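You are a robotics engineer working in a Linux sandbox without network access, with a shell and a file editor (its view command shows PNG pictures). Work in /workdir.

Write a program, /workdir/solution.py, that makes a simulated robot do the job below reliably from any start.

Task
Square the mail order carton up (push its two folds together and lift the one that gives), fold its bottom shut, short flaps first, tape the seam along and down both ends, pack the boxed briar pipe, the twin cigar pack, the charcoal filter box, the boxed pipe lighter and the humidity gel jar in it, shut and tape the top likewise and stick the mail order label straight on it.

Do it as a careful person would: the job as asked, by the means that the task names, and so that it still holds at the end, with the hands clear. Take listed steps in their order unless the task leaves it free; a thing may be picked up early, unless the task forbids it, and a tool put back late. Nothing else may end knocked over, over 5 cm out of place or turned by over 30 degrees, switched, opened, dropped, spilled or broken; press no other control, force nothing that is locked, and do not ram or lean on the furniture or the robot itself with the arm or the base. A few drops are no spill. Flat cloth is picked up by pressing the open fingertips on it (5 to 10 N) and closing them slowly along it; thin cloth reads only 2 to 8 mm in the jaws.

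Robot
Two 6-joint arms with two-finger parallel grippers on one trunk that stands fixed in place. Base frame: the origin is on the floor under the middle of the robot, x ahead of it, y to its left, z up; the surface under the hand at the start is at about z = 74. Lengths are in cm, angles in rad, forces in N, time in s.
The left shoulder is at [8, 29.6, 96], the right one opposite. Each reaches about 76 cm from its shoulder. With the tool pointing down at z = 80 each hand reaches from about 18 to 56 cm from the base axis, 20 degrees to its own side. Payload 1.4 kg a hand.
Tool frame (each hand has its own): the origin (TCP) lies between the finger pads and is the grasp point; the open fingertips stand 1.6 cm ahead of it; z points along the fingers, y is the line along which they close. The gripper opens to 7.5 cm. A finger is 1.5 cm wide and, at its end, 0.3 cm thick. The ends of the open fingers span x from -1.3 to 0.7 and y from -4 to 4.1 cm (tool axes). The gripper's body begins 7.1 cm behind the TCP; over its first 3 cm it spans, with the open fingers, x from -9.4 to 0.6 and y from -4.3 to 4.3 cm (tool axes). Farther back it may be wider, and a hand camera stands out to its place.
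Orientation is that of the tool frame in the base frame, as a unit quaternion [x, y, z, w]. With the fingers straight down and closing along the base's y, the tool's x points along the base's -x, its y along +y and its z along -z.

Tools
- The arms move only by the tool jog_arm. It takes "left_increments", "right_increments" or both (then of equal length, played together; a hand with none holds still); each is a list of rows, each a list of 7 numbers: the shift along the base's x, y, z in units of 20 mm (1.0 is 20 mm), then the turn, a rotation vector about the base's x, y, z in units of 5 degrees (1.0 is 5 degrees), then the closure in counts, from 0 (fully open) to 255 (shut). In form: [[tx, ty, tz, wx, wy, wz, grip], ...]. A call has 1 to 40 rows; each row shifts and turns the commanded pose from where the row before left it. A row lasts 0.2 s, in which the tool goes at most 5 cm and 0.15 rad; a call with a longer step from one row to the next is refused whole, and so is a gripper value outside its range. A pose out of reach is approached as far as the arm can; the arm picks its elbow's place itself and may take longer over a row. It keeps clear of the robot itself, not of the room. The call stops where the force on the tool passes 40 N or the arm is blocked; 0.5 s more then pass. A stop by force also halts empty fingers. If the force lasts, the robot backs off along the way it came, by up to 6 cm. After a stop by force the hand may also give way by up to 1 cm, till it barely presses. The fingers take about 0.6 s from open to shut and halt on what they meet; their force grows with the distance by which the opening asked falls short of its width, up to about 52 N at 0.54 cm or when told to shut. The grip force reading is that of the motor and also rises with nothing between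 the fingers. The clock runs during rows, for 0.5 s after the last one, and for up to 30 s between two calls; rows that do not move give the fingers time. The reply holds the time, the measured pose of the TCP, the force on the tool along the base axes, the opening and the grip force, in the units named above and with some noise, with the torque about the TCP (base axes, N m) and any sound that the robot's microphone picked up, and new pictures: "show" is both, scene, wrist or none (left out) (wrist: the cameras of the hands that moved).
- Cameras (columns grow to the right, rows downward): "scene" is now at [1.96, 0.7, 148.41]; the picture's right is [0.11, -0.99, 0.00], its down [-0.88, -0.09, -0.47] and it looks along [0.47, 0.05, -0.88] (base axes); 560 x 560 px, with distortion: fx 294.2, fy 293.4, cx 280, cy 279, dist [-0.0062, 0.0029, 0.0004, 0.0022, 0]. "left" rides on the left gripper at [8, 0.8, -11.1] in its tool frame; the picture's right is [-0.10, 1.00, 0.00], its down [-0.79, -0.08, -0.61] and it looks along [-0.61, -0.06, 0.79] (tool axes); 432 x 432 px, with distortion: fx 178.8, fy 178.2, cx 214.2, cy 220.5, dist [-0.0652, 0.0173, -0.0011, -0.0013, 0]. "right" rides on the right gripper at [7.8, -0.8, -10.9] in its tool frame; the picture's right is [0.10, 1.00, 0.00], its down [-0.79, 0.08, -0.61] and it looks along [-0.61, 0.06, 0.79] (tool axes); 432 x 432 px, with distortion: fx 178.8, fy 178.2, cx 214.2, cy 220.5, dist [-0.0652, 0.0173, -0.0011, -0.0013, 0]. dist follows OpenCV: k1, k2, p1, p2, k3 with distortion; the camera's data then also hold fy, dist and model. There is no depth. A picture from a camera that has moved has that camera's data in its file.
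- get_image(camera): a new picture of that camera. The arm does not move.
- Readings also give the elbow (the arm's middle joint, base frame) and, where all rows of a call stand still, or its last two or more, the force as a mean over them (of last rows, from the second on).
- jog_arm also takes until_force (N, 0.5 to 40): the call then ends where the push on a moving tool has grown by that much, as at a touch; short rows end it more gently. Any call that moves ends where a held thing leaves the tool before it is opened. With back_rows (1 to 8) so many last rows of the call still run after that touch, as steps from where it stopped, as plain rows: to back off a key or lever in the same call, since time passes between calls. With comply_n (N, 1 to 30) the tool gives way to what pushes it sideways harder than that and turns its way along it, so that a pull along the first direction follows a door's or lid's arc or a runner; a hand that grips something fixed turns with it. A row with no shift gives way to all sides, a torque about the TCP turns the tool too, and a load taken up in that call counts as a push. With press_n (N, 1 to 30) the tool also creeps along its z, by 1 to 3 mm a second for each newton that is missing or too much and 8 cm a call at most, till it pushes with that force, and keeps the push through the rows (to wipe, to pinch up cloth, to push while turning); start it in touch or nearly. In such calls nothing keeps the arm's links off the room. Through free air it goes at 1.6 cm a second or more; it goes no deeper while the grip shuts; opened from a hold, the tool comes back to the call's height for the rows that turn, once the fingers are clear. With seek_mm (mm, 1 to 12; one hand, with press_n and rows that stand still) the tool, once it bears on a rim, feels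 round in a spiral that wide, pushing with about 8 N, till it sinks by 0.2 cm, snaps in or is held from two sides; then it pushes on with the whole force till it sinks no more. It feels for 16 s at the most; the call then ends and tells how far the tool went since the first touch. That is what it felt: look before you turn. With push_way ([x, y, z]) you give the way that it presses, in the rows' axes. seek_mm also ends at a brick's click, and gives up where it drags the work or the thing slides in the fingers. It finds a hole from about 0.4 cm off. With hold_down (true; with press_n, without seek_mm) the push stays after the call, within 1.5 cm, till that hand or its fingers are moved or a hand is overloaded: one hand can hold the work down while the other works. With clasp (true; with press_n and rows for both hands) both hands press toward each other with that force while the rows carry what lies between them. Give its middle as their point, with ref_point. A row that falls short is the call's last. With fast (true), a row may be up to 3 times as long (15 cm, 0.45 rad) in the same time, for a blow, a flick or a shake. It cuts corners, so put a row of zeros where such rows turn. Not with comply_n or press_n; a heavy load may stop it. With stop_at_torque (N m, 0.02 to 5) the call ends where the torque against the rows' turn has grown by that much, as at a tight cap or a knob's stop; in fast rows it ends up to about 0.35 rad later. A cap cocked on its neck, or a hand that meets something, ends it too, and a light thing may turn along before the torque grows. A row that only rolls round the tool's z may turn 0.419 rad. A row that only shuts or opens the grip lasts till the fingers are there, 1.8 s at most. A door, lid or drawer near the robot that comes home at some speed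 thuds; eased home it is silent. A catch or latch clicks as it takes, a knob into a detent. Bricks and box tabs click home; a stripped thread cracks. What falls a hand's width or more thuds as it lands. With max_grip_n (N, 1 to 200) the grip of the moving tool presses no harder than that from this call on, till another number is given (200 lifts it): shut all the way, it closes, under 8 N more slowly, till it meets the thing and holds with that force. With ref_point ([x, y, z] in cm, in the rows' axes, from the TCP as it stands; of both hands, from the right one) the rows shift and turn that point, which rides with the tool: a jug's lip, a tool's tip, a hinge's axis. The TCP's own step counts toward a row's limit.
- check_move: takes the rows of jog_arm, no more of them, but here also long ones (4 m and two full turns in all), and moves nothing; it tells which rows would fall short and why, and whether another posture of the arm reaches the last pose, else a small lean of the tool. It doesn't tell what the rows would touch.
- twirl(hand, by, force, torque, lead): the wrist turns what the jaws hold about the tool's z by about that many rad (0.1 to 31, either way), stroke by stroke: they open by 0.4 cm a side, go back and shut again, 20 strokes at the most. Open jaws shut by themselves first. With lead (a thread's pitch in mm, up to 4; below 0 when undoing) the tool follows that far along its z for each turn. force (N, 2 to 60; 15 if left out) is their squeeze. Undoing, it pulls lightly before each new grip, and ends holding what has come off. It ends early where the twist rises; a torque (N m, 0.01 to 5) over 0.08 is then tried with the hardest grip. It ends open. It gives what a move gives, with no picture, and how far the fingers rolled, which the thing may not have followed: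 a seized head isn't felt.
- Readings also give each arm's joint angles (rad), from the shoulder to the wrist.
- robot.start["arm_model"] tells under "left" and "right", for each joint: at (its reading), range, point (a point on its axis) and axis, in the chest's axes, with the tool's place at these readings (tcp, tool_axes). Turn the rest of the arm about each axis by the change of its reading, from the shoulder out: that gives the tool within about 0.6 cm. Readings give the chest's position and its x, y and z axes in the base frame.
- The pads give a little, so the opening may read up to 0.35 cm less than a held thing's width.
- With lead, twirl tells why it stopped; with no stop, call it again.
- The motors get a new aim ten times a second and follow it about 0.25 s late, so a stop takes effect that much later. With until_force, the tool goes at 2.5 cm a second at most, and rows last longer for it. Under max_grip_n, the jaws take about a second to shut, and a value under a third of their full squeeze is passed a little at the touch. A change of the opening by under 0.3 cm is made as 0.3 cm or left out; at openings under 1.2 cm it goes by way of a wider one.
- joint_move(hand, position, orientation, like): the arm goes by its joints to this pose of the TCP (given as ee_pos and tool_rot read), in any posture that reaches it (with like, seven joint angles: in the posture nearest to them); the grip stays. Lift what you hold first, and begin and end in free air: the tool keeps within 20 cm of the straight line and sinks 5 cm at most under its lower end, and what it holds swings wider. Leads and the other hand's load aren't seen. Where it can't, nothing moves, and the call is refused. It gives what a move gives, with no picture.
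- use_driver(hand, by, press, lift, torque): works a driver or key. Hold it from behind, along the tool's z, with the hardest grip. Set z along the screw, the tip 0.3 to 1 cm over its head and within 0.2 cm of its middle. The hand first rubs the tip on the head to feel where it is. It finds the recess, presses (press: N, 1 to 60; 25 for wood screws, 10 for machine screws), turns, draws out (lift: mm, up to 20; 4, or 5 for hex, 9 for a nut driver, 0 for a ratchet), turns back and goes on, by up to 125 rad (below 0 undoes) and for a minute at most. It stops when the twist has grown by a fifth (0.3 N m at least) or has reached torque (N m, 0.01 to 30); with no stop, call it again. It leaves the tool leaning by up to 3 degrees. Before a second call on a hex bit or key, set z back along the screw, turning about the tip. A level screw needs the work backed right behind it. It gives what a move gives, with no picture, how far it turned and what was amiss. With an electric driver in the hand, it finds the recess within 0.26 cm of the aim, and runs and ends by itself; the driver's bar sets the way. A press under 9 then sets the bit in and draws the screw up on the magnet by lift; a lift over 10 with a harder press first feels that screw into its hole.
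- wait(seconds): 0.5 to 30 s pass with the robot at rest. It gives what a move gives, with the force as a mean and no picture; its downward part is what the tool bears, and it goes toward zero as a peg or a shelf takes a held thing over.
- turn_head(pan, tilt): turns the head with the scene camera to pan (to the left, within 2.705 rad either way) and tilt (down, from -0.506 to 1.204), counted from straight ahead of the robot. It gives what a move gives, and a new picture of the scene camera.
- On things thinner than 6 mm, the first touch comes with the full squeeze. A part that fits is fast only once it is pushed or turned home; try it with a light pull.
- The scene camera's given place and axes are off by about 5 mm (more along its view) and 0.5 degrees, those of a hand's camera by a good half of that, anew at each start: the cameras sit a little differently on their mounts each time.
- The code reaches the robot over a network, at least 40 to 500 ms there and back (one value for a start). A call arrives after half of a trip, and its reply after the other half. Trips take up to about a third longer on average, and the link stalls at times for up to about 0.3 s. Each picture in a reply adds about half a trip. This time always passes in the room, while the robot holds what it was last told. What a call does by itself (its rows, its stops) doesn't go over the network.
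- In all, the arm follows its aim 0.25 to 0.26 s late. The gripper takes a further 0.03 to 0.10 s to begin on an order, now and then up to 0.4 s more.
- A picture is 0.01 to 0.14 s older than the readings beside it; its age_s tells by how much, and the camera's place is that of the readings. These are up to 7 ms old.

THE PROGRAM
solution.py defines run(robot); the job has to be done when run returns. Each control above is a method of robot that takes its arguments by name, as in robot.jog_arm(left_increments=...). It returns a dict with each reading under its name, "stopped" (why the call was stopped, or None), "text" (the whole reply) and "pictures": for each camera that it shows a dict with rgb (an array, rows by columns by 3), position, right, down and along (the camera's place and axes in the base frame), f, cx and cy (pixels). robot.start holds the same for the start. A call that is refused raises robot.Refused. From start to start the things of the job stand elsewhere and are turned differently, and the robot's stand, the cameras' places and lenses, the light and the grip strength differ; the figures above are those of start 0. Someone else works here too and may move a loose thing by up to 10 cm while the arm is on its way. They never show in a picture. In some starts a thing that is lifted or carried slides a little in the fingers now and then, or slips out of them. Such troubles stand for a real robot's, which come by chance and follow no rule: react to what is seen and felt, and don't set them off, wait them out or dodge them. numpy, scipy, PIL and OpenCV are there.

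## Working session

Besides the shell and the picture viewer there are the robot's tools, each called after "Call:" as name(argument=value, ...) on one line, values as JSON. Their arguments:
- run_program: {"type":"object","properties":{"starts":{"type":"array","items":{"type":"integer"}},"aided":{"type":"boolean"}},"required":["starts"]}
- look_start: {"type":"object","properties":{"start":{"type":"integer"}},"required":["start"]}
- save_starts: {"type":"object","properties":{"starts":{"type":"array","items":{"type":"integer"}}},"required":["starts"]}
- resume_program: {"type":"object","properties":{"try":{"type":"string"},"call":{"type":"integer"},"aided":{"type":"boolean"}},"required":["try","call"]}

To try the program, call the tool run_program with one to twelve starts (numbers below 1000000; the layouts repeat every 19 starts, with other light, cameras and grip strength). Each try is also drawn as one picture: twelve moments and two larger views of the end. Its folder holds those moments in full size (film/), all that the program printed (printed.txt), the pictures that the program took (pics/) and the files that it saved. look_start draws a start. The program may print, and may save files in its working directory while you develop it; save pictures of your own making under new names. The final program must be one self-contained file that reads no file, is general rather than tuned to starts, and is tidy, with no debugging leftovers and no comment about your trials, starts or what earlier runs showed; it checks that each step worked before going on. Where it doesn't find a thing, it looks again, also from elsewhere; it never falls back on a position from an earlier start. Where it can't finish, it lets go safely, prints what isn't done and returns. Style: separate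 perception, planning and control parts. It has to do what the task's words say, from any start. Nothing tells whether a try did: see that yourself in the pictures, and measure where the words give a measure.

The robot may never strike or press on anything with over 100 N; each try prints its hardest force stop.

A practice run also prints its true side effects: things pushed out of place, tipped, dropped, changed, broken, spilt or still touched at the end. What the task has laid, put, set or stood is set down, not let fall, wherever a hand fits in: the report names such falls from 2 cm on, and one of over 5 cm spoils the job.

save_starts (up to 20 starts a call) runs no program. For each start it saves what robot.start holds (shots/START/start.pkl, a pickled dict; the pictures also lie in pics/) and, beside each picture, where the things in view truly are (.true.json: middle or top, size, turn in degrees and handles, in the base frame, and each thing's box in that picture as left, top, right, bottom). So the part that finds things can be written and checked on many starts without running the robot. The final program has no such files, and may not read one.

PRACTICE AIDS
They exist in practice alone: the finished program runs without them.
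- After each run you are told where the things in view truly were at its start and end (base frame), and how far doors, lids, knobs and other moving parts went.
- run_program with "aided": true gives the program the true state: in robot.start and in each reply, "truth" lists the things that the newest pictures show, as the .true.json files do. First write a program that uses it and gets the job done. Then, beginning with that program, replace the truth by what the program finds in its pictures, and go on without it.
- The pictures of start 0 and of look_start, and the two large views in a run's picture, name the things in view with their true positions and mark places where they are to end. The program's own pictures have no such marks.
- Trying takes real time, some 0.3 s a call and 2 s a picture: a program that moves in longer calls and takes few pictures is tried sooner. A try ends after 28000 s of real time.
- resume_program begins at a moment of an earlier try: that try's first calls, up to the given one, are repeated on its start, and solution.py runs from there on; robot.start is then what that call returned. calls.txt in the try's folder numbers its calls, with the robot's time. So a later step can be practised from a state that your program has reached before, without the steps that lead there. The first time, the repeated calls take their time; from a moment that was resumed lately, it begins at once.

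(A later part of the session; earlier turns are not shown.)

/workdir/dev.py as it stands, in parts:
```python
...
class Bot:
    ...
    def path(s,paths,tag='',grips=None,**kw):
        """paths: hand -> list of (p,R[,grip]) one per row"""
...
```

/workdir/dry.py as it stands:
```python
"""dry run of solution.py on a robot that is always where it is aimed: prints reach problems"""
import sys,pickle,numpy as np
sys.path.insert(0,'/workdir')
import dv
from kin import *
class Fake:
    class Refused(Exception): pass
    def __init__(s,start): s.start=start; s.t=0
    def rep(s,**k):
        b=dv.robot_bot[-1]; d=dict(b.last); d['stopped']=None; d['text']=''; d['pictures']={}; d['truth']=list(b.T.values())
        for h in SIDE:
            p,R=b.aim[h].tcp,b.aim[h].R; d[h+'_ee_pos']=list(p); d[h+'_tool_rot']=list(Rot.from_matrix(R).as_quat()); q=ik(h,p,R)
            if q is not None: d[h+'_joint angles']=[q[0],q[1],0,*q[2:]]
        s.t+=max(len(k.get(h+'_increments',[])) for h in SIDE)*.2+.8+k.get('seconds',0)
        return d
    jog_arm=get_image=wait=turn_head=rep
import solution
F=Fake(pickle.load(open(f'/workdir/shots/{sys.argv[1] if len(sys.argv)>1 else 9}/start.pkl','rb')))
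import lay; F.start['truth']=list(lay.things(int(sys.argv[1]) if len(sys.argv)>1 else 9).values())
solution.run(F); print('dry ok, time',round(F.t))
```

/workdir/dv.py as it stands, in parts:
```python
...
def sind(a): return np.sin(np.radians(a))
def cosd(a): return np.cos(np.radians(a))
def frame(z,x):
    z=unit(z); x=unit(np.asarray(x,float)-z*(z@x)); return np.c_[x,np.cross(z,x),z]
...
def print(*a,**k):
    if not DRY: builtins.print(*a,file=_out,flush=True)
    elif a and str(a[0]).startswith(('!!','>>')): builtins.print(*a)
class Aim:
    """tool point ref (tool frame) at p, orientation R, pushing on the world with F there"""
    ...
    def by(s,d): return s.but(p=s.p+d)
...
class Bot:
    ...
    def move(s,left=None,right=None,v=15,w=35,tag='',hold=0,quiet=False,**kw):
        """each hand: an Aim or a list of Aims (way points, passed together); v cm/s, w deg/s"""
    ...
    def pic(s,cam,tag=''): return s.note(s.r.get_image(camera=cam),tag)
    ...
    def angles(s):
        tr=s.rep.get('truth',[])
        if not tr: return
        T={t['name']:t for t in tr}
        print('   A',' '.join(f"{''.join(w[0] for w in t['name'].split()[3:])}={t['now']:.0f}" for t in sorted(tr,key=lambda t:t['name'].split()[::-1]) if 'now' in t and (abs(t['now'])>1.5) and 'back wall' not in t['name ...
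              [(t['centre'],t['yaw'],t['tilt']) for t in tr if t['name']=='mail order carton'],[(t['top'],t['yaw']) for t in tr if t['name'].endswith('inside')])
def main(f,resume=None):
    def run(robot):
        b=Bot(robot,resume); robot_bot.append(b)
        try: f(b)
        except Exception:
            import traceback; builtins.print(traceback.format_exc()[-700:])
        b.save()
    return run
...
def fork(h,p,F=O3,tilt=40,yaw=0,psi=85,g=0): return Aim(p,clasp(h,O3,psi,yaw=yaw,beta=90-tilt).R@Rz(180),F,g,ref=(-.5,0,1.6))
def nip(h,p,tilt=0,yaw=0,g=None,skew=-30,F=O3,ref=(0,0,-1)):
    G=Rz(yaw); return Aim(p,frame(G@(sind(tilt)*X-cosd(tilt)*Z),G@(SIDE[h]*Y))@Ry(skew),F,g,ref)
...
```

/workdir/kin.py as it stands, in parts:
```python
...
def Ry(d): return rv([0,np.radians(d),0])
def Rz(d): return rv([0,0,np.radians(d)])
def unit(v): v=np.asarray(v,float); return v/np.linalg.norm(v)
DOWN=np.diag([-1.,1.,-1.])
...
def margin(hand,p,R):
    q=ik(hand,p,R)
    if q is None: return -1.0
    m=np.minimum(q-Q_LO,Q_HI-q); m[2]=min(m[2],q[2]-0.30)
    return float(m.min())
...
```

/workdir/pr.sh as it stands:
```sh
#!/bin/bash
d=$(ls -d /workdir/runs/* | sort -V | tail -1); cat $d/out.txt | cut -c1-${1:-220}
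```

View /workdir/v/lay.png

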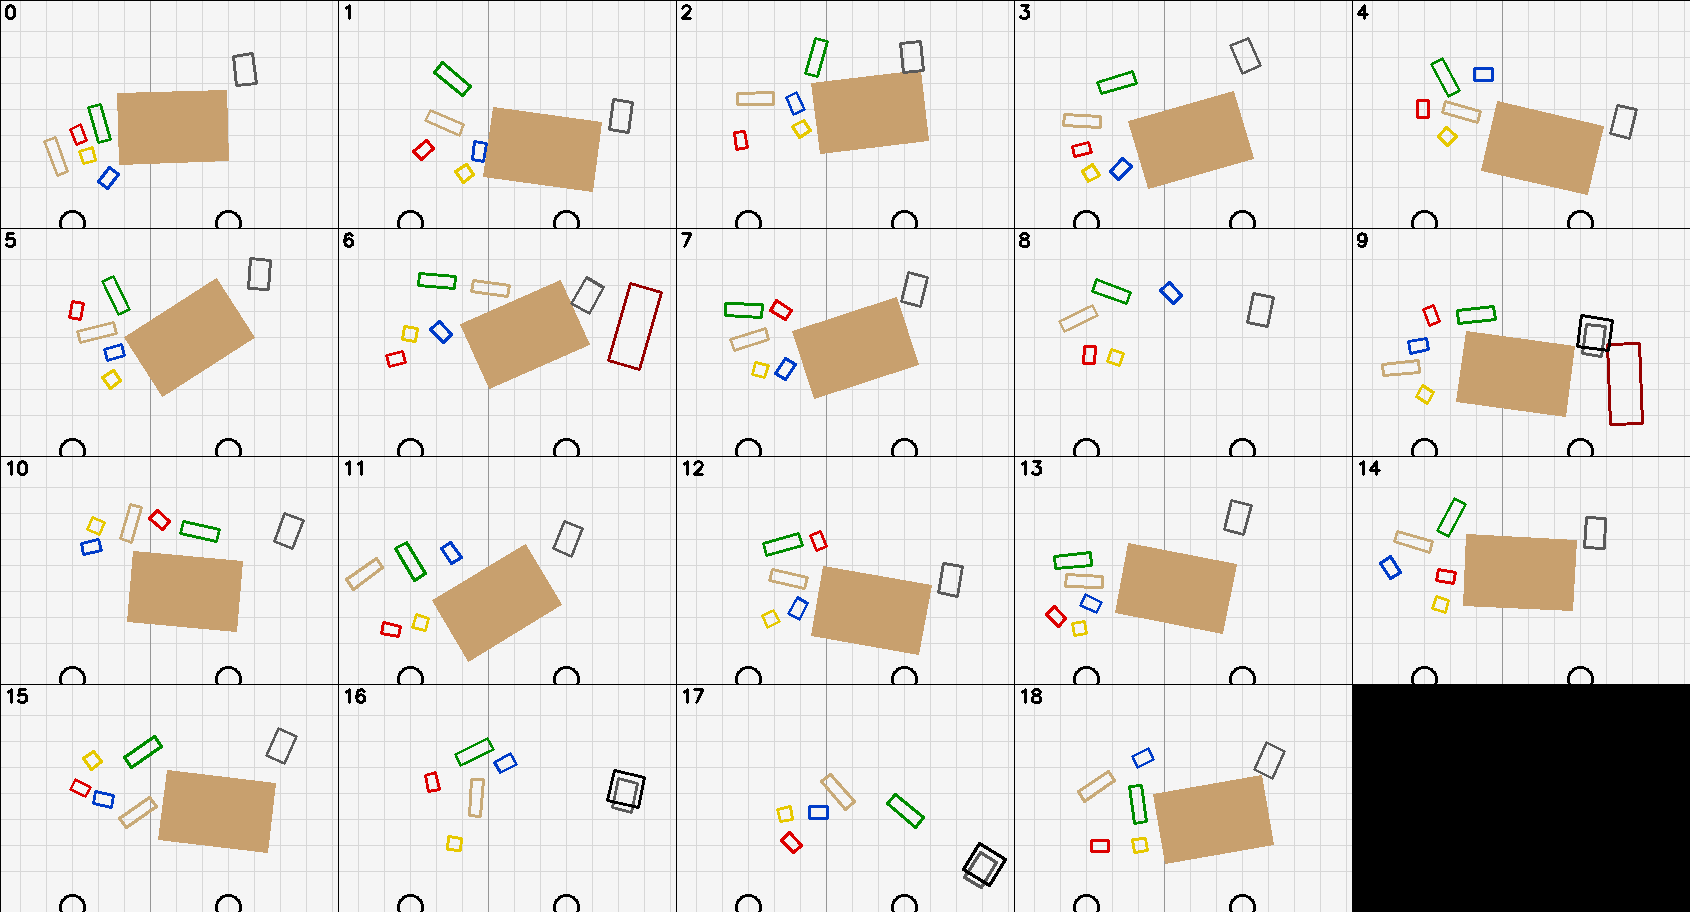

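```bash
cd /workdir; ./pr.sh; cat runs/030*/calls.txt | tail -22 | cut -c1-120; python3 mont.py last scene 4 1.4 140,130,420,380 -8:
```

```text
#103 in       t=418 r [ 46.8 -10.1 101.3] err [-0.  -0.3  0.2] r [-1. -1. -0.] push [-0.  1. -1.] w 5.7 
#104 shut     t=420 r [ 46.7 -10.  101.3] err [-0.1 -0.2  0.2] r [-0. -0.  0.] push [ 0.  1. -1.] w 0.29 
#106 off      t=424 l [ 38.3   6.4 104.9] err [ 0.1 -0.5 -0. ] r [-0. -1. -0.] push [-1.  1.  1.] w 7.5 
   A lbf=74 rbf=97 lw=88 rw=88 [([29.6, -0.9, 87.6], -90.0, 90)] [([38.3, -0.9, 92.1], -90.0)]
   A lbf=124 rbf=93 lw=88 rw=88 [([29.6, -0.8, 87.6], -90.0, 90)] [([38.3, -0.9, 92.1], -90.0)]
   A lbf=74 rbf=93 lw=88 rw=88 [([29.6, -0.8, 87.6], -91.0, 90)] [([38.3, -0.8, 92.1], -91.0)]
#110 far      t=443 r [ 42.4  -9.7 101.9] err [0.3 0.1 2.3] r [ 2. -1. -1.] push [10.  6. -6.] w 0.95 
   A bbf=18 lbf=75 rbf=93 lw=88 rw=88 [([28.8, -0.7, 87.6], -89.0, 86)] [([37.2, -0.6, 92.7], -89.0)]
   A bbf=2 lbf=124 rbf=91 lw=88 rw=88 [([29.7, -0.1, 87.8], -90.0, 90)] [([38.4, 0.0, 92.2], -90.0)]
   A bbf=2 lbf=74 rbf=91 lw=88 rw=88 [([29.7, -0.1, 87.8], -90.0, 90)] [([38.3, 0.0, 92.2], -90.0)]
#115 far      t=474 r [ 42.4  -9.3 102.2] err [0.3 0.5 2.5] r [ 3. -1.  0.] push [10.  5. -6.] w 0.88 
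   A bbf=18 lbf=75 rbf=91 lw=88 rw=88 [([29.1, -0.1, 87.6], -90.0, 85)] [([37.3, -0.1, 92.8], -90.0)]
   A bbf=2 lbf=122 rbf=91 lw=88 rw=88 [([29.9, 0.1, 87.9], -90.0, 90)] [([38.6, 0.2, 92.3], -90.0)]
   A bbf=2 lbf=74 rbf=91 lw=88 rw=88 [([29.9, 0.1, 87.8], -90.0, 90)] [([38.6, 0.1, 92.3], -90.0)]
#120 far      t=516 r [ 42.2  -9.2 102.2] err [0.1 0.6 2.6] r [ 4. -1.  0.] push [10.  5. -6.] w 0.86 
   A bbf=18 lbf=75 rbf=91 lw=88 rw=88 [([29.0, 0.0, 87.6], -90.0, 85)] [([37.2, 0.0, 92.9], -90.0)]
100 404.8 s jog_arm
101 415.6 s wait
102 415.8 s get_image
103 418.2 s jog_arm
104 420.4 s jog_arm
105 422.1 s jog_arm
106 424.0 s jog_arm
107 427.1 s jog_arm
108 438.0 s wait
109 440.7 s jog_arm
110 442.9 s jog_arm
111 445.1 s jog_arm
112 448.6 s jog_arm
113 469.4 s wait
114 472.1 s jog_arm
115 474.4 s jog_arm
116 476.4 s jog_arm
117 479.9 s jog_arm
118 510.7 s wait
119 513.5 s jog_arm
120 515.7 s jog_arm
121 517.7 s jog_arm
(700, 1568, 3)
```

View /workdir/v/a.png

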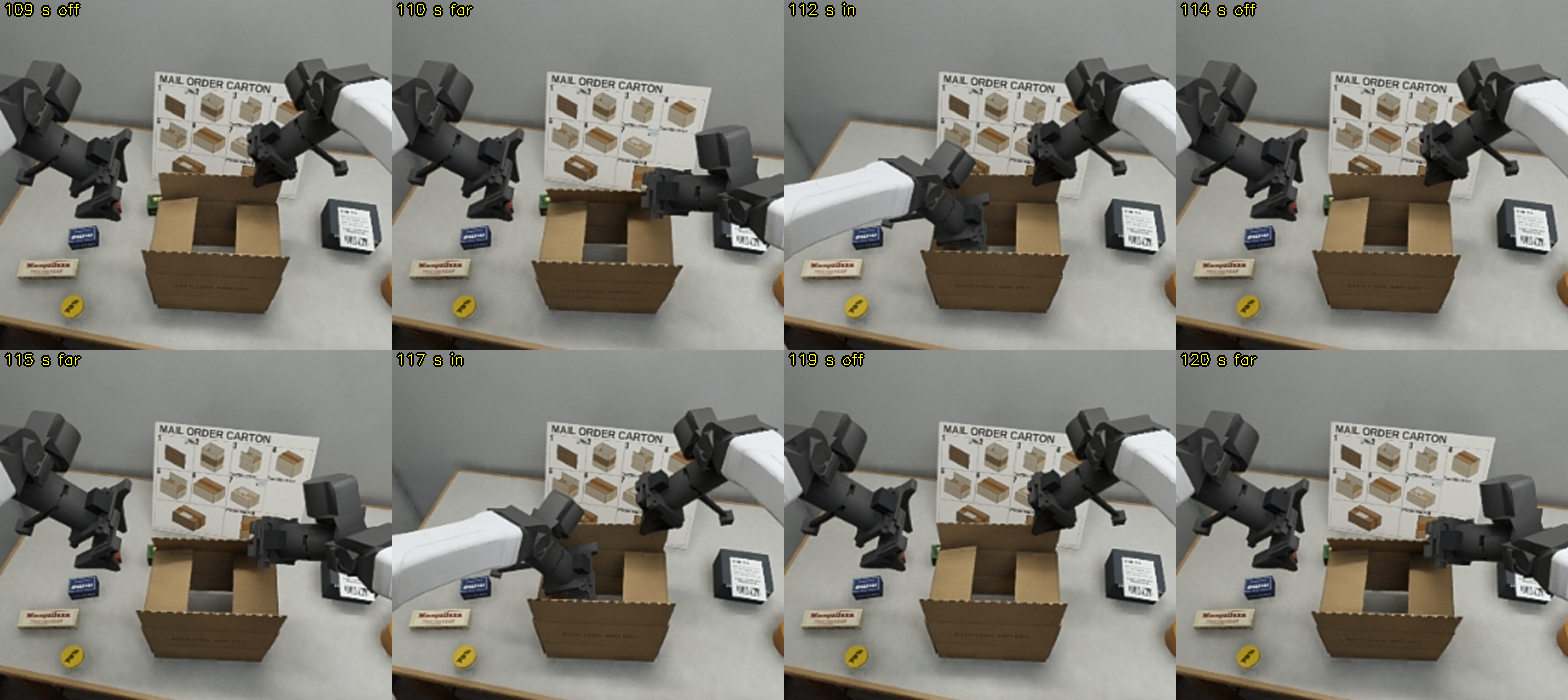

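```bash
cd /workdir; cat > solution.py <<'EOF'
import sys; sys.path.insert(0,'/workdir')
from dv import *
def f(b):
    C=np.array([38.3,-0.9,92.7]); yaw=0; u=-Y; v=X
    def look(): b.pic('scene'); b.angles()
    def arc(H,n,al,r): return H+r*(sind(al)*n+cosd(al)*Z)
    def nor(n,al): return cosd(al)*n-sind(al)*Z
    HF=C+8.5*v+8.5*u+.2*Z
    def far(al,g=None,P=0): return nip('right',arc(HF,-v,al,8.2),2+al,yaw,g=g,skew=-45,F=P*nor(-v,al))
    H=C-12.6*u-3*v
    def A(al,P,r=6.8): return fork('left',arc(H,u,al,r),P*nor(u,al),yaw=yaw,psi=80,tilt=30,g=255)
    b.move([A(50,0,8),A(75,0),A(98,2)],v=8,tag='hold',show='scene'); b.angles()
    b.move(right=[far(15,P=3),far(42,P=4)],v=5,tag='far',show='scene'); b.angles()
    HN=C-8.5*v-3*u
    def N(al,P,r=6.5,d=0): 
        t=np.interp(al,[0,90],[35,15]); G=Rz(-50)
        return Aim(arc(HN,v,al,r)-d*nor(v,al),G@Ry(-t)@DOWN,P*nor(v,al),255,ref=(0,0,1.6))
    b.move([A(75,0),A(50,0,12).by(-2*u-2*v),N(0,0,12,3),N(0,0,6.5,2)],tag='near',show='scene'); b.angles()
    b.move([N(0,2),N(20,5),N(45,6),N(70,6),N(95,6)],[far(42,P=4),far(42,P=6),far(42,P=6),far(42,P=4)],v=6,tag='near',show='scene'); b.angles()
    b.move(right=far(56,P=5),v=5,tag='far',show='scene'); b.angles()
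    b.move(right=[far(35),far(35,120)],hold=3,v=5,quiet=True)
    def Fa(al,P,r=6.5,d=0,g=255): return nip('right',arc(HF-3*u,-v,al,r)-d*nor(-v,al),0,yaw,g=g,skew=-30,F=P*nor(-v,al),ref=TIP)
    a=b.aim['right']
    b.move(right=[a.by(-5*a.R[:,2]),Fa(0,0,13,0),Fa(30,0,6.5,2)],tag='out',show='scene'); b.angles()
    b.move(right=[Fa(30,0),Fa(55,5),Fa(75,6),Fa(97,7)],v=6,tag='far',show='scene'); b.angles()
    b.move([N(70,2),N(45,0),N(30,0,9,2)],[Fa(70,2),Fa(45,0),Fa(30,0,9,2)],v=6,tag='free',show='scene'); b.angles()
run=main(f,(30,106))
EOF
python3 dry.py
```

```text
!! margin out right 7 11 -1.0 [ 46.8  -7.2 107.3] None
dry ok, time 27
```

```bash
cd /workdir; sed -i 's/Fa(0,0,13,0),Fa(30,0,6.5,2)\]/Fa(10,0,12,0).but(R=Ry(-10)@far(0).R),Fa(30,0,6.5,2)]/' solution.py; python3 dry.py
```

```text
dry ok, time 27
```

Call:
run_program(starts=[9], aided=true)

```text
start 9: the program ran to its end; ended at 28 s after 9 calls; force stops 0; side effects: none; picture: runs/031_start9/film.png
truly, at the start (base frame, cm): mail order carton middle [37.0, 3.4, 74.2], turned -98.0 degrees; boxed briar pipe middle [58.5, 10.2, 75.9], turned -84.0 degrees; mail order carton inside top [32.6, 4.0, 82.8], turned -98.0 degrees; twin cigar pack middle [38.0, 39.1, 75.3], turned -84.0 degrees; charcoal filter box middle [46.7, 32.5, 75.7], turned 101.0 degrees; boxed pipe lighter middle [58.4, 27.5, 75.4], turned 21.0 degrees; humidity gel jar middle [27.9, 29.9, 75.9], turned -30.0 degrees; mail order label middle [48.9, -35.1, 81.5], turned -98.0 degrees; red tape gun middle [32.0, -47.0, 76.9], turned 2.0 degrees; label feeder middle [51.5, -35.4, 77.7], turned -98.0 degrees; mail order carton right wall middle [34.2, -17.4, 74.5], turned to 2.0 degrees (shut 90.0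, open 0.0); mail order carton right bottom flap middle [25.2, -16.2, 74.5], turned to -0.0 degrees (shut 90.0, open 0.0); mail order carton back wall middle [34.7, -13.4, 75.2], turned to 178.0 degrees (shut 90.0, open 0.0); mail order carton back bottom flap middle [25.4, -12.1, 75.2], turned to 0.0 degrees (shut 90.0, open 0.0); mail order carton back top flap middle [44.0, -14.7, 75.2], turned to 0.0 degrees (shut 90.0, open 0.0)
truly, at the end (base frame, cm): mail order carton middle [37.0, 3.4, 74.2], turned -98.0 degrees; boxed briar pipe middle [58.5, 10.2, 75.9], turned -84.0 degrees; mail order carton inside top [32.6, 4.0, 82.8], turned -98.0 degrees; twin cigar pack middle [38.0, 39.1, 75.3], turned -84.0 degrees; charcoal filter box middle [46.7, 32.5, 75.7], turned 101.0 degrees; boxed pipe lighter middle [58.4, 27.5, 75.4], turned 21.0 degrees; humidity gel jar middle [27.9, 29.9, 75.9], turned -30.0 degrees; mail order label middle [48.9, -35.1, 81.5], turned -98.0 degrees; red tape gun middle [32.0, -47.0, 76.9], turned 2.0 degrees; label feeder middle [51.5, -35.4, 77.7], turned -98.0 degrees; mail order carton right wall middle [34.2, -17.4, 74.5], turned to 2.0 degrees (shut 90.0, open 0.0); mail order carton right bottom flap middle [25.2, -16.2, 74.5], turned to -0.0 degrees (shut 90.0, open 0.0); mail order carton right top flap middle [43.1, -18.6, 74.5], turned to -0.0 degrees (shut 90.0, open 0.0); mail order carton back wall middle [34.7, -13.4, 75.2], turned to 178.0 degrees (shut 90.0, open 0.0); mail order carton back bottom flap middle [25.4, -12.1, 75.2], turned to 0.0 degrees (shut 90.0, open 0.0); mail order carton back top flap middle [44.0, -14.7, 75.2], turned to 0.0 degrees (shut 90.0, open 0.0)
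truly, parts that move: mail order carton right wall turns from 90 (shut) to 0 (open) degrees: 2 at the start, 2 to 2 on the way, 2 at the end; mail order carton right bottom flap turns from 90 (shut) to 0 (open) degrees: -0 at the start, -0 to -0 on the way, -0 at the end; mail order carton back wall turns from 90 (shut) to 0 (open) degrees: 178 at the start, 178 to 178 on the way, 178 at the end; mail order carton back bottom flap turns from 90 (shut) to 0 (open) degrees: 0 at the start, 0 to 0 on the way, 0 at the end; mail order carton back top flap turns from 90 (shut) to 0 (open) degrees: 0 at the start, 0 to 0 on the way, 0 at the end; mail order carton right top flap turns from 90 (shut) to 0 (open) degrees: -0 at the start, -0 to -0 on the way, -0 at the end
```

Call:
resume_program(try="runs/030_start9", call=106, aided=true)

```text
start 9: the program ran to its end; ended at 446 s after 9 calls; force stops 0; side effects: wc carton front bottom is still touched; picture: runs/032_start9/film.png
truly, at the start (base frame, cm): mail order carton middle [37.0, 3.4, 74.2], turned -98.0 degrees; boxed briar pipe middle [58.5, 10.2, 75.9], turned -84.0 degrees; mail order carton inside top [32.6, 4.0, 82.8], turned -98.0 degrees; twin cigar pack middle [38.0, 39.1, 75.3], turned -84.0 degrees; charcoal filter box middle [46.7, 32.5, 75.7], turned 101.0 degrees; boxed pipe lighter middle [58.4, 27.5, 75.4], turned 21.0 degrees; humidity gel jar middle [27.9, 29.9, 75.9], turned -30.0 degrees; mail order label middle [48.9, -35.1, 81.5], turned -98.0 degrees; red tape gun middle [32.0, -47.0, 76.9], turned 2.0 degrees; label feeder middle [51.5, -35.4, 77.7], turned -98.0 degrees; mail order carton right wall middle [34.2, -17.4, 74.5], turned to 2.0 degrees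 (shut 90.0, open 0.0); mail order carton right bottom flap middle [25.2, -16.2, 74.5], turned to -0.0 degrees (shut 90.0, open 0.0); mail order carton back wall middle [34.7, -13.4, 75.2], turned to 178.0 degrees (shut 90.0, open 0.0); mail order carton back bottom flap middle [25.4, -12.1, 75.2], turned to 0.0 degrees (shut 90.0, open 0.0); mail order carton back top flap middle [44.0, -14.7, 75.2], turned to 0.0 degrees (shut 90.0, open 0.0)
truly, at the end (base frame, cm): mail order carton middle [35.5, 0.0, 87.4], turned -105.0 degrees; boxed briar pipe middle [58.5, 10.2, 75.9], turned -84.0 degrees; mail order carton inside top [43.9, -2.2, 92.0], turned -105.0 degrees; twin cigar pack middle [37.5, 38.9, 75.3], turned -86.0 degrees; charcoal filter box middle [46.7, 32.5, 75.7], turned 101.0 degrees; humidity gel jar middle [27.9, 29.9, 75.9], turned -30.0 degrees; mail order label middle [48.9, -35.1, 81.5], turned -98.0 degrees; mail order carton front bottom flap middle [37.8, -0.6, 96.0], turned to 35.7 degrees (shut 90.0, open 0.0); mail order carton back bottom flap middle [50.6, -3.9, 96.7], turned to 23.1 degrees (shut 90.0, open 0.0); mail order carton left bottom flap middle [46.0, 5.9, 92.5], turned to 85.8 degrees (shut 90.0, open 0.0); mail order carton right bottom flap middle [41.7, -10.2, 92.1], turned to 90.3 degrees (shut 90.0, open 0.0); mail order carton left wall middle [47.2, 10.1, 87.5], turned to 90.0 degrees (shut 90.0, open 0.0); mail order carton front top flap middle [34.5, 0.3, 78.1], turned to -17.3 degrees (shut 90.0, open 0.0); mail order carton right wall middle [40.7, -14.5, 87.5], turned to 90.0 degrees (shut 90.0, open 0.0); mail order carton back wall middle [52.3, -4.4, 87.6], turned to 90.0 degrees (shut 90.0, open 0.0);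 mail order carton left top flap middle [47.3, 10.0, 78.5], turned to 1.1 degrees (shut 90.0, open 0.0)
truly, parts that move: mail order carton right wall turns from 90 (shut) to 0 (open) degrees: 2 at the start, 2 to 91.6 on the way, 90 at the end; mail order carton right bottom flap turns from 90 (shut) to 0 (open) degrees: -0 at the start, -0 to 97.3 on the way, 90.3 at the end; mail order carton back wall turns from 90 (shut) to 0 (open) degrees: 178 at the start, 88.4 to 178 on the way, 90 at the end; mail order carton back bottom flap turns from 90 (shut) to 0 (open) degrees: 0 at the start, 0 to 44.1 on the way, 23.1 at the end; mail order carton back top flap turns from 90 (shut) to 0 (open) degrees: 0 at the start, 0 to 1.4 on the way, 1.4 at the end; mail order carton left bottom flap turns from 90 (shut) to 0 (open) degrees: 74.2 at the start, 74.2 to 105.2 on the way, 85.8 at the end; mail order carton front bottom flap turns from 90 (shut) to 0 (open) degrees: -1.1 at the start, -1.1 to 42.7 on the way, 35.7 at the end; mail order carton left wall turns from 90 (shut) to 0 (open) degrees: 87.7 at the start, 87.7 to 91.6 on the way, 90 at the end
```

```bash
cd /workdir; ./pr.sh; python3 mont.py last scene 4 1.4 140,130,420,380 -8:
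```

```text
#107 hold     t=427 l [35.3  4.9 92.2] err [ 0.  -0.1  0.4] r [ 0. -1.  0.] push [ 0. -1. -4.] w 0.0 
   A lbf=105 rbf=91 lw=88 rw=88 [([29.6, -0.9, 87.6], -90.0, 90)] [([38.3, -0.9, 92.1], -90.0)]
#108 far      t=430 r [41.2 -9.6 99.4] err [-0.1 -0.2  0.4] r [ 0.  1. -1.] push [ 2.  4. -6.] w 0.29 
   A bbf=42 lbf=105 rbf=91 lw=88 rw=88 [([29.6, -0.8, 87.6], -90.0, 90)] [([38.2, -0.9, 92.1], -90.0)]
#109 near     t=433 l [27.8  1.8 99.5] err [ 0.  -0.3  0.3] r [ 1. -0. -0.] push [ 0. -1. -1.] w 0.0 
   A bbf=42 lbf=84 rbf=91 lw=88 rw=88 [([29.6, -0.8, 87.6], -90.0, 90)] [([38.2, -0.8, 92.1], -90.0)]
#110 near     t=437 l [31.8  2.4 93.4] err [-4.4  0.3  1.3] r [ 1.  8. -2.] push [  5.  -1. -13.] w 0.0 
#110 near     t=437 r [ 42.1 -10.2  99.1] err [ 0.8 -0.8  0.2] r [-0. -1. -4.] push [-5.  2. -2.] w 0.29 
   A bbf=44 fbf=39 lbf=87 rbf=91 ftf=-3 lw=89 rw=89 [([31.5, -0.8, 87.6], -95.0, 90)] [([40.1, -1.5, 92.1], -95.0)]
#111 far      t=439 r [ 41.5 -10.2 100.4] err [ 1.5 -0.8  2.9] r [ 3. -2. -4.] push [ 4.  7. -8.] w 0.33 
   A bbf=44 fbf=43 lbf=88 rbf=91 ftf=-37 lw=92 rw=92 [([34.3, -0.8, 86.8], -100.0, 78)] [([41.7, -2.1, 93.1], -100.0)]
STOP out right hand out of reach, approached as far as the arm can: row 6 (row 6: the arm would meet the other arm; short by 0.7 cm and 0.035 rad)
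#113 out      t=444 r [ 44.3  -7.4 104.4] err [0. 0. 0.] r [0. 0. 0.] push [ 0.  0. -0.] w 0.0 right hand out of reach, approached as far as the 
   A bbf=23 fbf=37 lbf=86 rbf=90 ftf=-20 lw=90 rw=90 [([35.4, 0.1, 87.3], -105.0, 89)] [([43.7, -2.1, 91.9], -105.0)]
STOP far right hand out of reach, approached as far as the arm can: row 1 (row 1: the arm would meet the other arm; short by 1.1 cm and 0.052 rad)
#114 far      t=445 r [ 44.3  -7.4 104.4] err [0. 0. 0.] r [0. 0. 0.] push [ 0.  0. -0.] w 0.0 right hand out of reach, approached as far as the 
   A bbf=23 fbf=37 lbf=86 rbf=90 ftf=-20 lw=90 rw=90 [([35.4, 0.1, 87.3], -105.0, 89)] [([43.7, -2.1, 91.9], -105.0)]
STOP free stopped in row 2 (left hand): the arm was blocked (forearm on the other arm); the commanded pose is now the measured one
#115 free     t=446 l [35.3  2.1 92.8] err [0. 0. 0.] r [0. 0. 0.] push [-0. -0.  0.] w 0.0 stopped in row 2 (left hand): the arm was blocked 
#115 free     t=446 r [ 44.3  -7.6 104.4] err [0. 0. 0.] r [0. 0. 0.] push [-0. -0.  0.] w 0.0 stopped in row 2 (left hand): the arm was blocked 
   A bbf=23 fbf=36 lbf=86 rbf=90 ftf=-17 lw=90 rw=90 [([35.5, 0.0, 87.4], -105.0, 89)] [([43.9, -2.2, 92.0], -105.0)]
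(700, 1568, 3)
```

View /workdir/v/a.png

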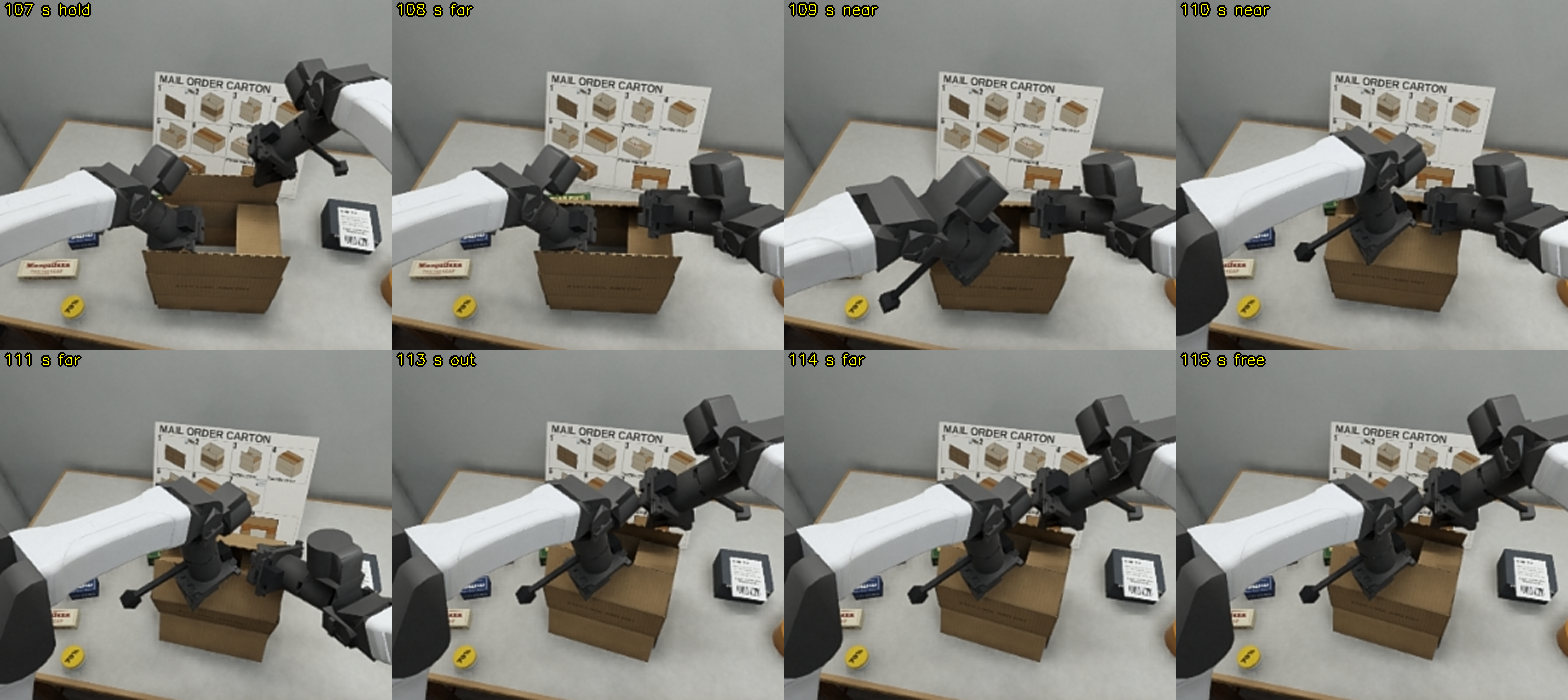

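```bash
cd /workdir; for r in 026 027 028 029; do echo == $r; cat runs/${r}_*/out.txt | cut -c1-150 | grep -v "^STOP" | tail -22; done
```

```text
== 026
#43 38       t=108 l [37.3  3.6 97.8] err [-0.4  1.3 -0.4] r [3. 1. 1.] push [ 0. -7. -4.] w 7.48 
   A lbf=22 lw=93 rw=93 [([27.1, -6.5, 87.6], -93.0, 90)] [([35.8, -6.9, 92.1], -93.0)]
#44 38       t=109 l [37.3  3.6 97.8] err [-0.4  1.3 -0.4] r [3. 1. 1.] push [ 0. -7. -4.] w 7.48 
   A lbf=22 lw=93 rw=93 [([27.1, -6.5, 87.6], -93.0, 90)] [([35.8, -6.9, 92.1], -93.0)]
#45 38       t=110 l [37.3  3.6 97.8] err [-0.4  1.3 -0.4] r [3. 1. 1.] push [ 0. -7. -4.] w 7.48 
   A lbf=22 lw=93 rw=93 [([27.1, -6.5, 87.6], -93.0, 90)] [([35.8, -6.9, 92.1], -93.0)]
#46 30       t=112 l [ 37.7   1.9 102.2] err [ 0.1  0.7 -0. ] r [ 1. -1.  0.] push [-0. -2. -1.] w 7.48 
   A lbf=19 lw=93 rw=93 [([27.1, -6.5, 87.6], -93.0, 90)] [([35.8, -6.9, 92.1], -93.0)]
   A lbf=19 lw=93 rw=93 [([27.1, -6.5, 87.6], -93.0, 90)] [([35.8, -6.9, 92.1], -93.0)]
#49 45       t=120 l [ 37.7   0.3 101.4] err [ 0.1 -1.5  3.8] r [-6. -3. -1.] push [ 3. -3. -9.] w 7.48 
   A lbf=33 lw=93 rw=93 [([27.1, -6.5, 87.6], -93.0, 90)] [([35.8, -6.9, 92.1], -93.0)]
#50 70       t=122 l [37.6 -0.9 97.4] err [ 0.  -1.1  2.3] r [-4. -2. -1.] push [ 2. -2. -8.] w 7.48 
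   A lbf=61 lw=92 rw=92 [([27.2, -6.4, 87.6], -93.0, 90)] [([35.8, -6.8, 92.1], -93.0)]
#51 90       t=124 l [36.9 -0.4 93. ] err [-0.6 -0.1  0.3] r [-0.  1.  0.] push [ 1. -1. -6.] w 7.48 
   A lbf=102 lw=88 rw=88 [([27.3, -5.2, 87.6], -93.0, 90)] [([35.9, -5.7, 92.1], -93.0)]
#52 110      t=126 l [37.   0.3 90.8] err [-0.6 -0.3  0.3] r [-0.  0.  0.] push [ 1.  1. -4.] w 7.48 
   A bbf=2 lbf=121 lw=87 rw=87 [([27.4, -4.5, 87.6], -94.0, 90)] [([36.1, -5.0, 92.1], -94.0)]
#53 70       t=128 l [37.4 -0.7 95. ] err [-0.   0.1 -0.4] r [ 1. -0. -0.] push [-1.  0.  1.] w 7.48 
   A bbf=2 lbf=85 lw=88 rw=88 [([27.5, -4.4, 87.6], -94.0, 90)] [([36.2, -5.0, 92.1], -94.0)]
#54 30       t=131 l [ 37.6   1.  101.4] err [-0.1 -0.2 -0.9] r [ 1. -0.  0.] push [-1.  2.  3.] w 7.48 
   A bbf=2 lbf=65 lw=88 rw=88 [([27.5, -4.4, 87.6], -94.0, 90)] [([36.2, -5.0, 92.1], -94.0)]
   A bbf=2 lbf=65 lw=88 rw=88 [([27.5, -4.4, 87.6], -94.0, 90)] [([36.2, -5.0, 92.1], -94.0)]
== 027
#63 pre      t=156 r [ 35.3 -20.4  99.8] err [0.2 0.1 0.1] r [0. 0. 0.] push [-0. -0.  0.] w 7.5 
   A lbf=122 lw=87 rw=87 [([27.5, -1.4, 87.6], -97.0, 90)] [([36.1, -2.4, 92.1], -97.0)]
#64 f15      t=158 l [35.1  1.1 88.8] err [-1.5 -0.  -1.7] r [ 2.  3. -1.] push [-0. -1. -1.] w 7.48 
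#64 f15      t=158 r [ 35.3 -14.7 100. ] err [-0.1  1.4  0.4] r [ 3. -0.  2.] push [-0.  1. -1.] w 7.5 
   A lbf=116 lw=88 rw=88 [([27.6, -0.1, 87.6], -98.0, 90)] [([36.2, -1.2, 92.1], -98.0)]
#65 f30      t=159 l [35.1  1.2 88.8] err [-1.5  0.  -1.7] r [ 2.  3. -1.] push [-0. -0. -1.] w 7.48 
#65 f30      t=159 r [ 35.1 -13.2  99.1] err [-0.4  1.2  0.2] r [3. 1. 2.] push [ 0.  1. -1.] w 7.5 
   A lbf=107 lw=88 rw=88 [([27.6, 0.6, 87.6], -95.0, 90)] [([36.2, -0.2, 92.1], -95.0)]
#66 f50      t=161 l [34.9  1.6 88.6] err [-1.7  0.5 -1.9] r [ 3.  3. -1.] push [-0.  0. -1.] w 7.48 
#66 f50      t=161 r [ 34.9 -12.   96.8] err [-0.8  0.5 -0.5] r [1. 2. 1.] push [ 0.  1. -2.] w 7.5 
   A lbf=100 rbf=2 lw=88 rw=88 [([27.5, 1.6, 87.6], -94.0, 90)] [([36.1, 0.9, 92.1], -94.0)]
#67 f70      t=163 l [34.8  2.5 88.2] err [-1.8  1.3 -2.3] r [5. 4. 0.] push [ 0.  0. -1.] w 7.48 
#67 f70      t=163 r [ 34.8 -11.5  94.2] err [-1.  -0.3 -1. ] r [-1.  3.  0.] push [ 1.  1. -3.] w 7.5 
   A lbf=98 rbf=3 lw=88 rw=88 [([27.4, 2.6, 87.6], -95.0, 90)] [([36.1, 1.9, 92.1], -95.0)]
#68 over     t=165 l [35.5  6.1 86.5] err [-1.2  3.1 -1.3] r [7. 2. 2.] push [ 0. -0. -2.] w 7.48 
#68 over     t=165 r [ 34.2 -16.3  86.5] err [-1.4 -2.6 -1.2] r [-5.  3. -2.] push [-0. -0. -0.] w 7.5 
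   A lbf=97 rbf=7 lw=88 rw=88 [([28.1, 6.3, 87.6], -96.0, 90)] [([36.7, 5.5, 92.1], -96.0)]
#70 off      t=198 l [36.6  0.9 98.4] err [ 0.1  0.  -0.7] r [ 1. -0.  0.] push [-1.  1.  3.] w 7.48 
#70 off      t=198 r [ 35.6 -11.7  98.1] err [-0.1 -0.2 -0.9] r [-1.  1. -0.] push [-1. -2.  4.] w 7.5 
   A lbf=97 rbf=7 lw=88 rw=88 [([28.1, 6.4, 87.6], -96.0, 90)] [([36.7, 5.5, 92.1], -96.0)]
   A lbf=97 rbf=7 lw=88 rw=88 [([28.1, 6.4, 87.6], -96.0, 90)] [([36.7, 5.5, 92.1], -96.0)]
   A lbf=97 rbf=7 lw=88 rw=88 [([28.1, 6.4, 87.6], -96.0, 90)] [([36.7, 5.5, 92.1], -96.0)]
== 028
   A lbf=96 rbf=49 lw=88 rw=88 [([29.3, -0.3, 87.6], -91.0, 90)] [([38.0, -0.5, 92.1], -91.0)]
#81          t=239 r [37.6 -6.4 92.5] err [-0.5 -0.1 -0.2] r [-1.  1. -0.] push [ 1.  1. -5.] w 7.5 
   A lbf=74 rbf=109 lw=88 rw=88 [([29.5, -0.3, 87.6], -91.0, 90)] [([38.1, -0.4, 92.1], -91.0)]
#82          t=241 r [37.5 -7.3 89.4] err [-0.6 -0.3 -0.4] r [-0.  1. -0.] push [ 0. -2. -3.] w 7.5 
   A lbf=74 rbf=136 lw=88 rw=88 [([29.5, -0.4, 87.6], -91.0, 90)] [([38.1, -0.4, 92.1], -91.0)]
#83          t=242 r [37.5 -9.5 87.1] err [-0.6 -0.8 -0.4] r [-1.  2. -1.] push [ 0. -2. -2.] w 7.5 
   A lbf=74 rbf=153 rw=92 [([29.5, -2.0, 87.6], -90.0, 90)] [([38.2, -2.0, 92.1], -90.0)]
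#84 off      t=245 r [ 38.1  -7.6 101.4] err [-0.  -0.  -0.9] r [-1.  1. -0.] push [-1. -1.  3.] w 7.5 
   A lbf=74 rbf=85 lw=88 rw=88 [([29.5, -0.8, 87.6], -90.0, 90)] [([38.2, -0.7, 92.1], -90.0)]
#85 pre      t=248 r [26.7 -6.3 99.7] err [ 0.   0.2 -0.2] r [-0.  1.  0.] push [-0. -0.  2.] w 0.0 
#86          t=250 r [31.8 -7.2 99.3] err [ 0.  -0.7 -0.1] r [-1. -0. -1.] push [ 5.  1. -2.] w 0.0 
   A bbf=5 fbf=12 lbf=75 rbf=81 lw=91 rw=91 [([30.5, -2.5, 88.4], -87.0, 92)] [([39.4, -2.0, 92.5], -87.0)]
#87          t=252 r [33.2 -7.1 98. ] err [-1.1 -0.6  0.2] r [-2.  1.  0.] push [ 7.  1. -8.] w 0.0 
   A bbf=5 fbf=12 lbf=75 rbf=81 lw=91 rw=91 [([32.6, -2.5, 87.7], -86.0, 90)] [([41.2, -1.8, 92.1], -86.0)]
#88          t=254 r [34.  -7.1 96.2] err [-1.9 -0.6  0.9] r [-1.  2.  1.] push [  7.   2. -13.] w 0.0 
   A bbf=7 fbf=12 lbf=75 rbf=82 ftf=-5 lw=91 rw=91 [([34.1, -2.2, 87.6], -85.0, 90)] [([42.7, -1.4, 92.1], -85.0)]
#89          t=255 r [34.3 -7.  95.1] err [-2.  -0.5  2.1] r [-1.  1.  1.] push [  7.   4. -20.] w 0.0 
   A bbf=7 fbf=12 lbf=75 rbf=82 ftf=-9 lw=91 rw=91 [([34.6, -2.1, 87.6], -85.0, 90)] [([43.3, -1.3, 92.1], -85.0)]
#90          t=257 r [35.1 -6.7 94.5] err [-0.8 -0.2  3.8] r [ 1. -2.  0.] push [  7.   5. -25.] w 0.0 
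   A bbf=7 fbf=13 lbf=76 rbf=82 ftf=-13 lw=91 rw=91 [([35.1, -2.1, 87.5], -85.0, 89)] [([43.7, -1.2, 92.0], -85.0)]
#91 off      t=258 r [32.7 -7.1 98.9] err [-0.8 -0.6 -1. ] r [-1.  3.  0.] push [ 1. -0.  3.] w 0.0 
   A bbf=7 fbf=4 lbf=74 rbf=81 lw=89 rw=89 [([33.4, -1.4, 87.6], -87.0, 90)] [([42.0, -0.9, 92.1], -87.0)]
== 029
   A lbf=74 rbf=137 rw=88 [([29.5, -0.8, 87.6], -90.0, 90)] [([38.2, -0.7, 92.1], -90.0)]
   A lbf=74 rbf=137 rw=88 [([29.5, -0.8, 87.6], -90.0, 90)] [([38.2, -0.7, 92.1], -90.0)]
   A lbf=74 rbf=95 rw=88 [([29.5, -0.8, 87.6], -90.0, 90)] [([38.2, -0.7, 92.1], -90.0)]
   A lbf=74 rbf=95 rw=88 [([29.5, -0.8, 87.6], -90.0, 90)] [([38.2, -0.7, 92.1], -90.0)]
   A lbf=74 rbf=136 rw=88 [([29.5, -0.8, 87.6], -90.0, 90)] [([38.2, -0.7, 92.1], -90.0)]
   A lbf=74 rbf=136 rw=88 [([29.5, -0.8, 87.6], -90.0, 90)] [([38.2, -0.7, 92.1], -90.0)]
   A lbf=74 rbf=102 rw=88 [([29.5, -0.8, 87.6], -90.0, 90)] [([38.2, -0.7, 92.1], -90.0)]
   A lbf=74 rbf=102 rw=88 [([29.5, -0.8, 87.6], -90.0, 90)] [([38.2, -0.7, 92.1], -90.0)]
#99 in       t=402 r [ 38.1 -11.8  86.1] err [-0.1 -0.3  0. ] r [-0.  0. -0.] push [ 0. -3. -1.] w 7.5 
   A lbf=74 rbf=170 rw=92 [([29.5, -2.4, 87.7], -90.0, 90)] [([38.2, -2.3, 92.1], -90.0)]
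   A lbf=74 rbf=97 rw=88 [([29.5, -1.1, 87.7], -90.0, 90)] [([38.2, -1.0, 92.1], -90.0)]
   A lbf=74 rbf=97 rw=88 [([29.5, -1.0, 87.7], -90.0, 90)] [([38.2, -1.0, 92.1], -90.0)]
```

```bash
cd /workdir; ls runs/032_start9 runs/032_start9/film | head -40; python3 -c "
import cv2,glob
for f in sorted(glob.glob('runs/032_start9/film/*'))[:3]+['runs/032_start9/film.png']: print(f,cv2.imread(f).shape if f.endswith(('png','jpg')) else '')"
```

```text
runs/032_start9:
calls.txt
film
film.png
log.pkl
out.txt
pics
printed.txt
solution.py

runs/032_start9/film:
00_416s.png
01_424s.png
02_427s.png
03_430s.png
04_433s.png
05_437s.png
06_437s.png
07_439s.png
08_444s.png
09_445s.png
10_446s.png
11_446s.png
runs/032_start9/film/00_416s.png (400, 640, 3)
runs/032_start9/film/01_424s.png (400, 640, 3)
runs/032_start9/film/02_427s.png (400, 640, 3)
runs/032_start9/film.png (1000, 1280, 3)
```

View /workdir/runs/032_start9/film.png

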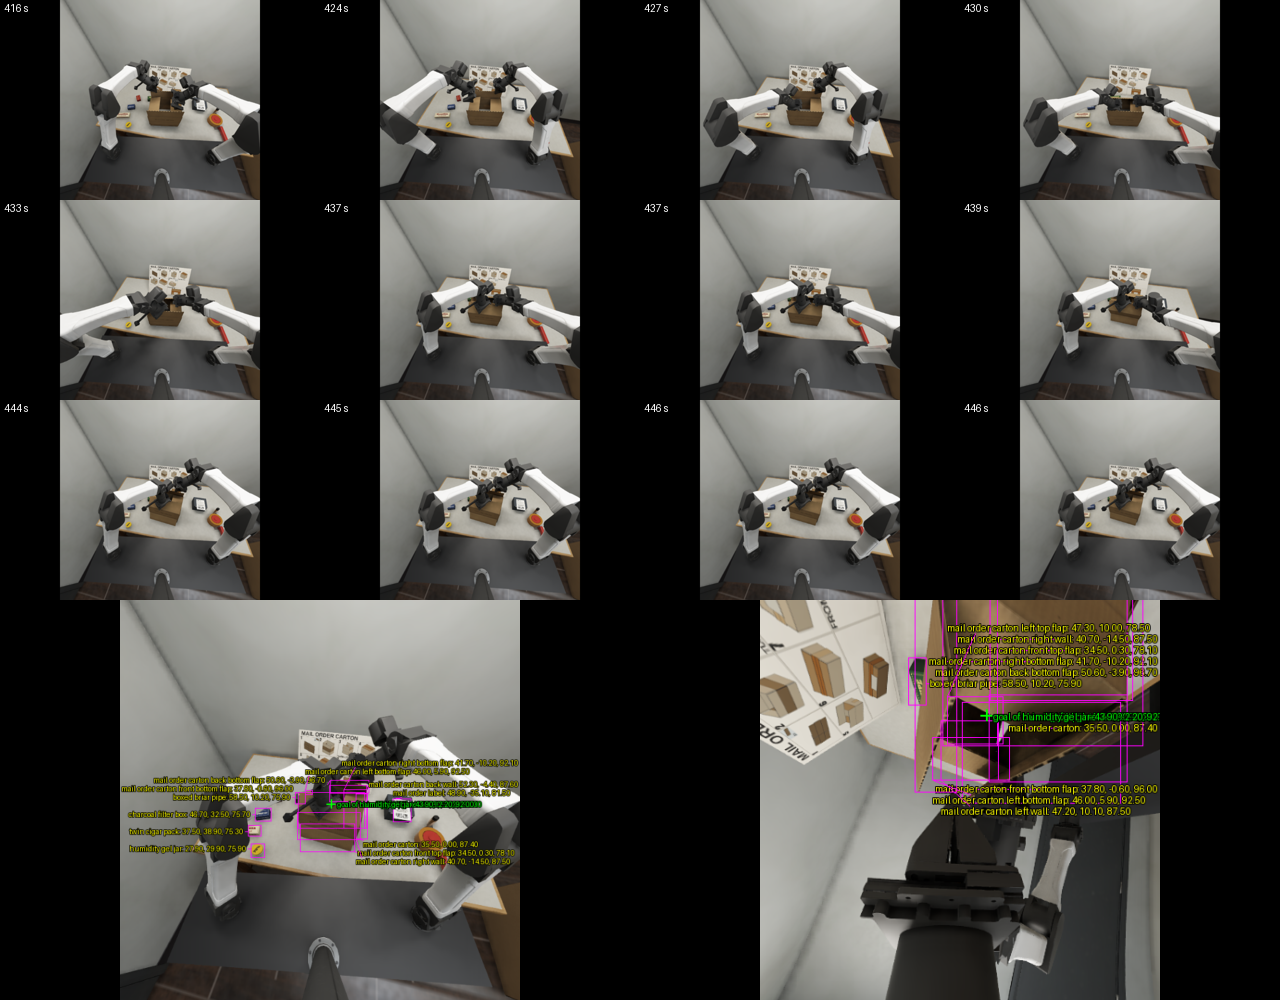

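```bash
cd /workdir
cat > solution.py <<'EOF'
import sys; sys.path.insert(0,'/workdir')
from dv import *
def f(b):
    b.move(left=b.aim['left'].by(10*Y),quiet=True)
    c=np.array([20,6,126.]); view=unit(c-[2,0,148.5]); z=unit(Y-view*view[1])
    def A(r,g): return Aim(c,frame(z,view)@Rz(r),g=g,ref=O3)
    b.move(right=[Aim((30,-8,110),frame(unit([1,.8,-.6]),-Z),ref=O3),A(0,0)],hold=3,show='scene',tag='0')
    b.move(right=A(0,255),hold=5,show='scene',tag='0c')
    for r in(90,-90):
        if margin('right',c,A(r,0).R)<.05: print('>> skip',r); continue
        b.move(right=A(r,255),hold=3,show='scene',tag=str(r))
    c=np.array([24,16,126.])
    b.move(right=A(0,0),hold=3,show='scene',tag='far')
    b.move(right=Aim((26,4,128),frame(unit([-.2,1,.7]),X-Z),ref=O3,g=0),hold=3,show='scene',tag='front')
run=main(f)
EOF
python3 dry.py 0
```

```text
>> skip -90
dry ok, time 20
```

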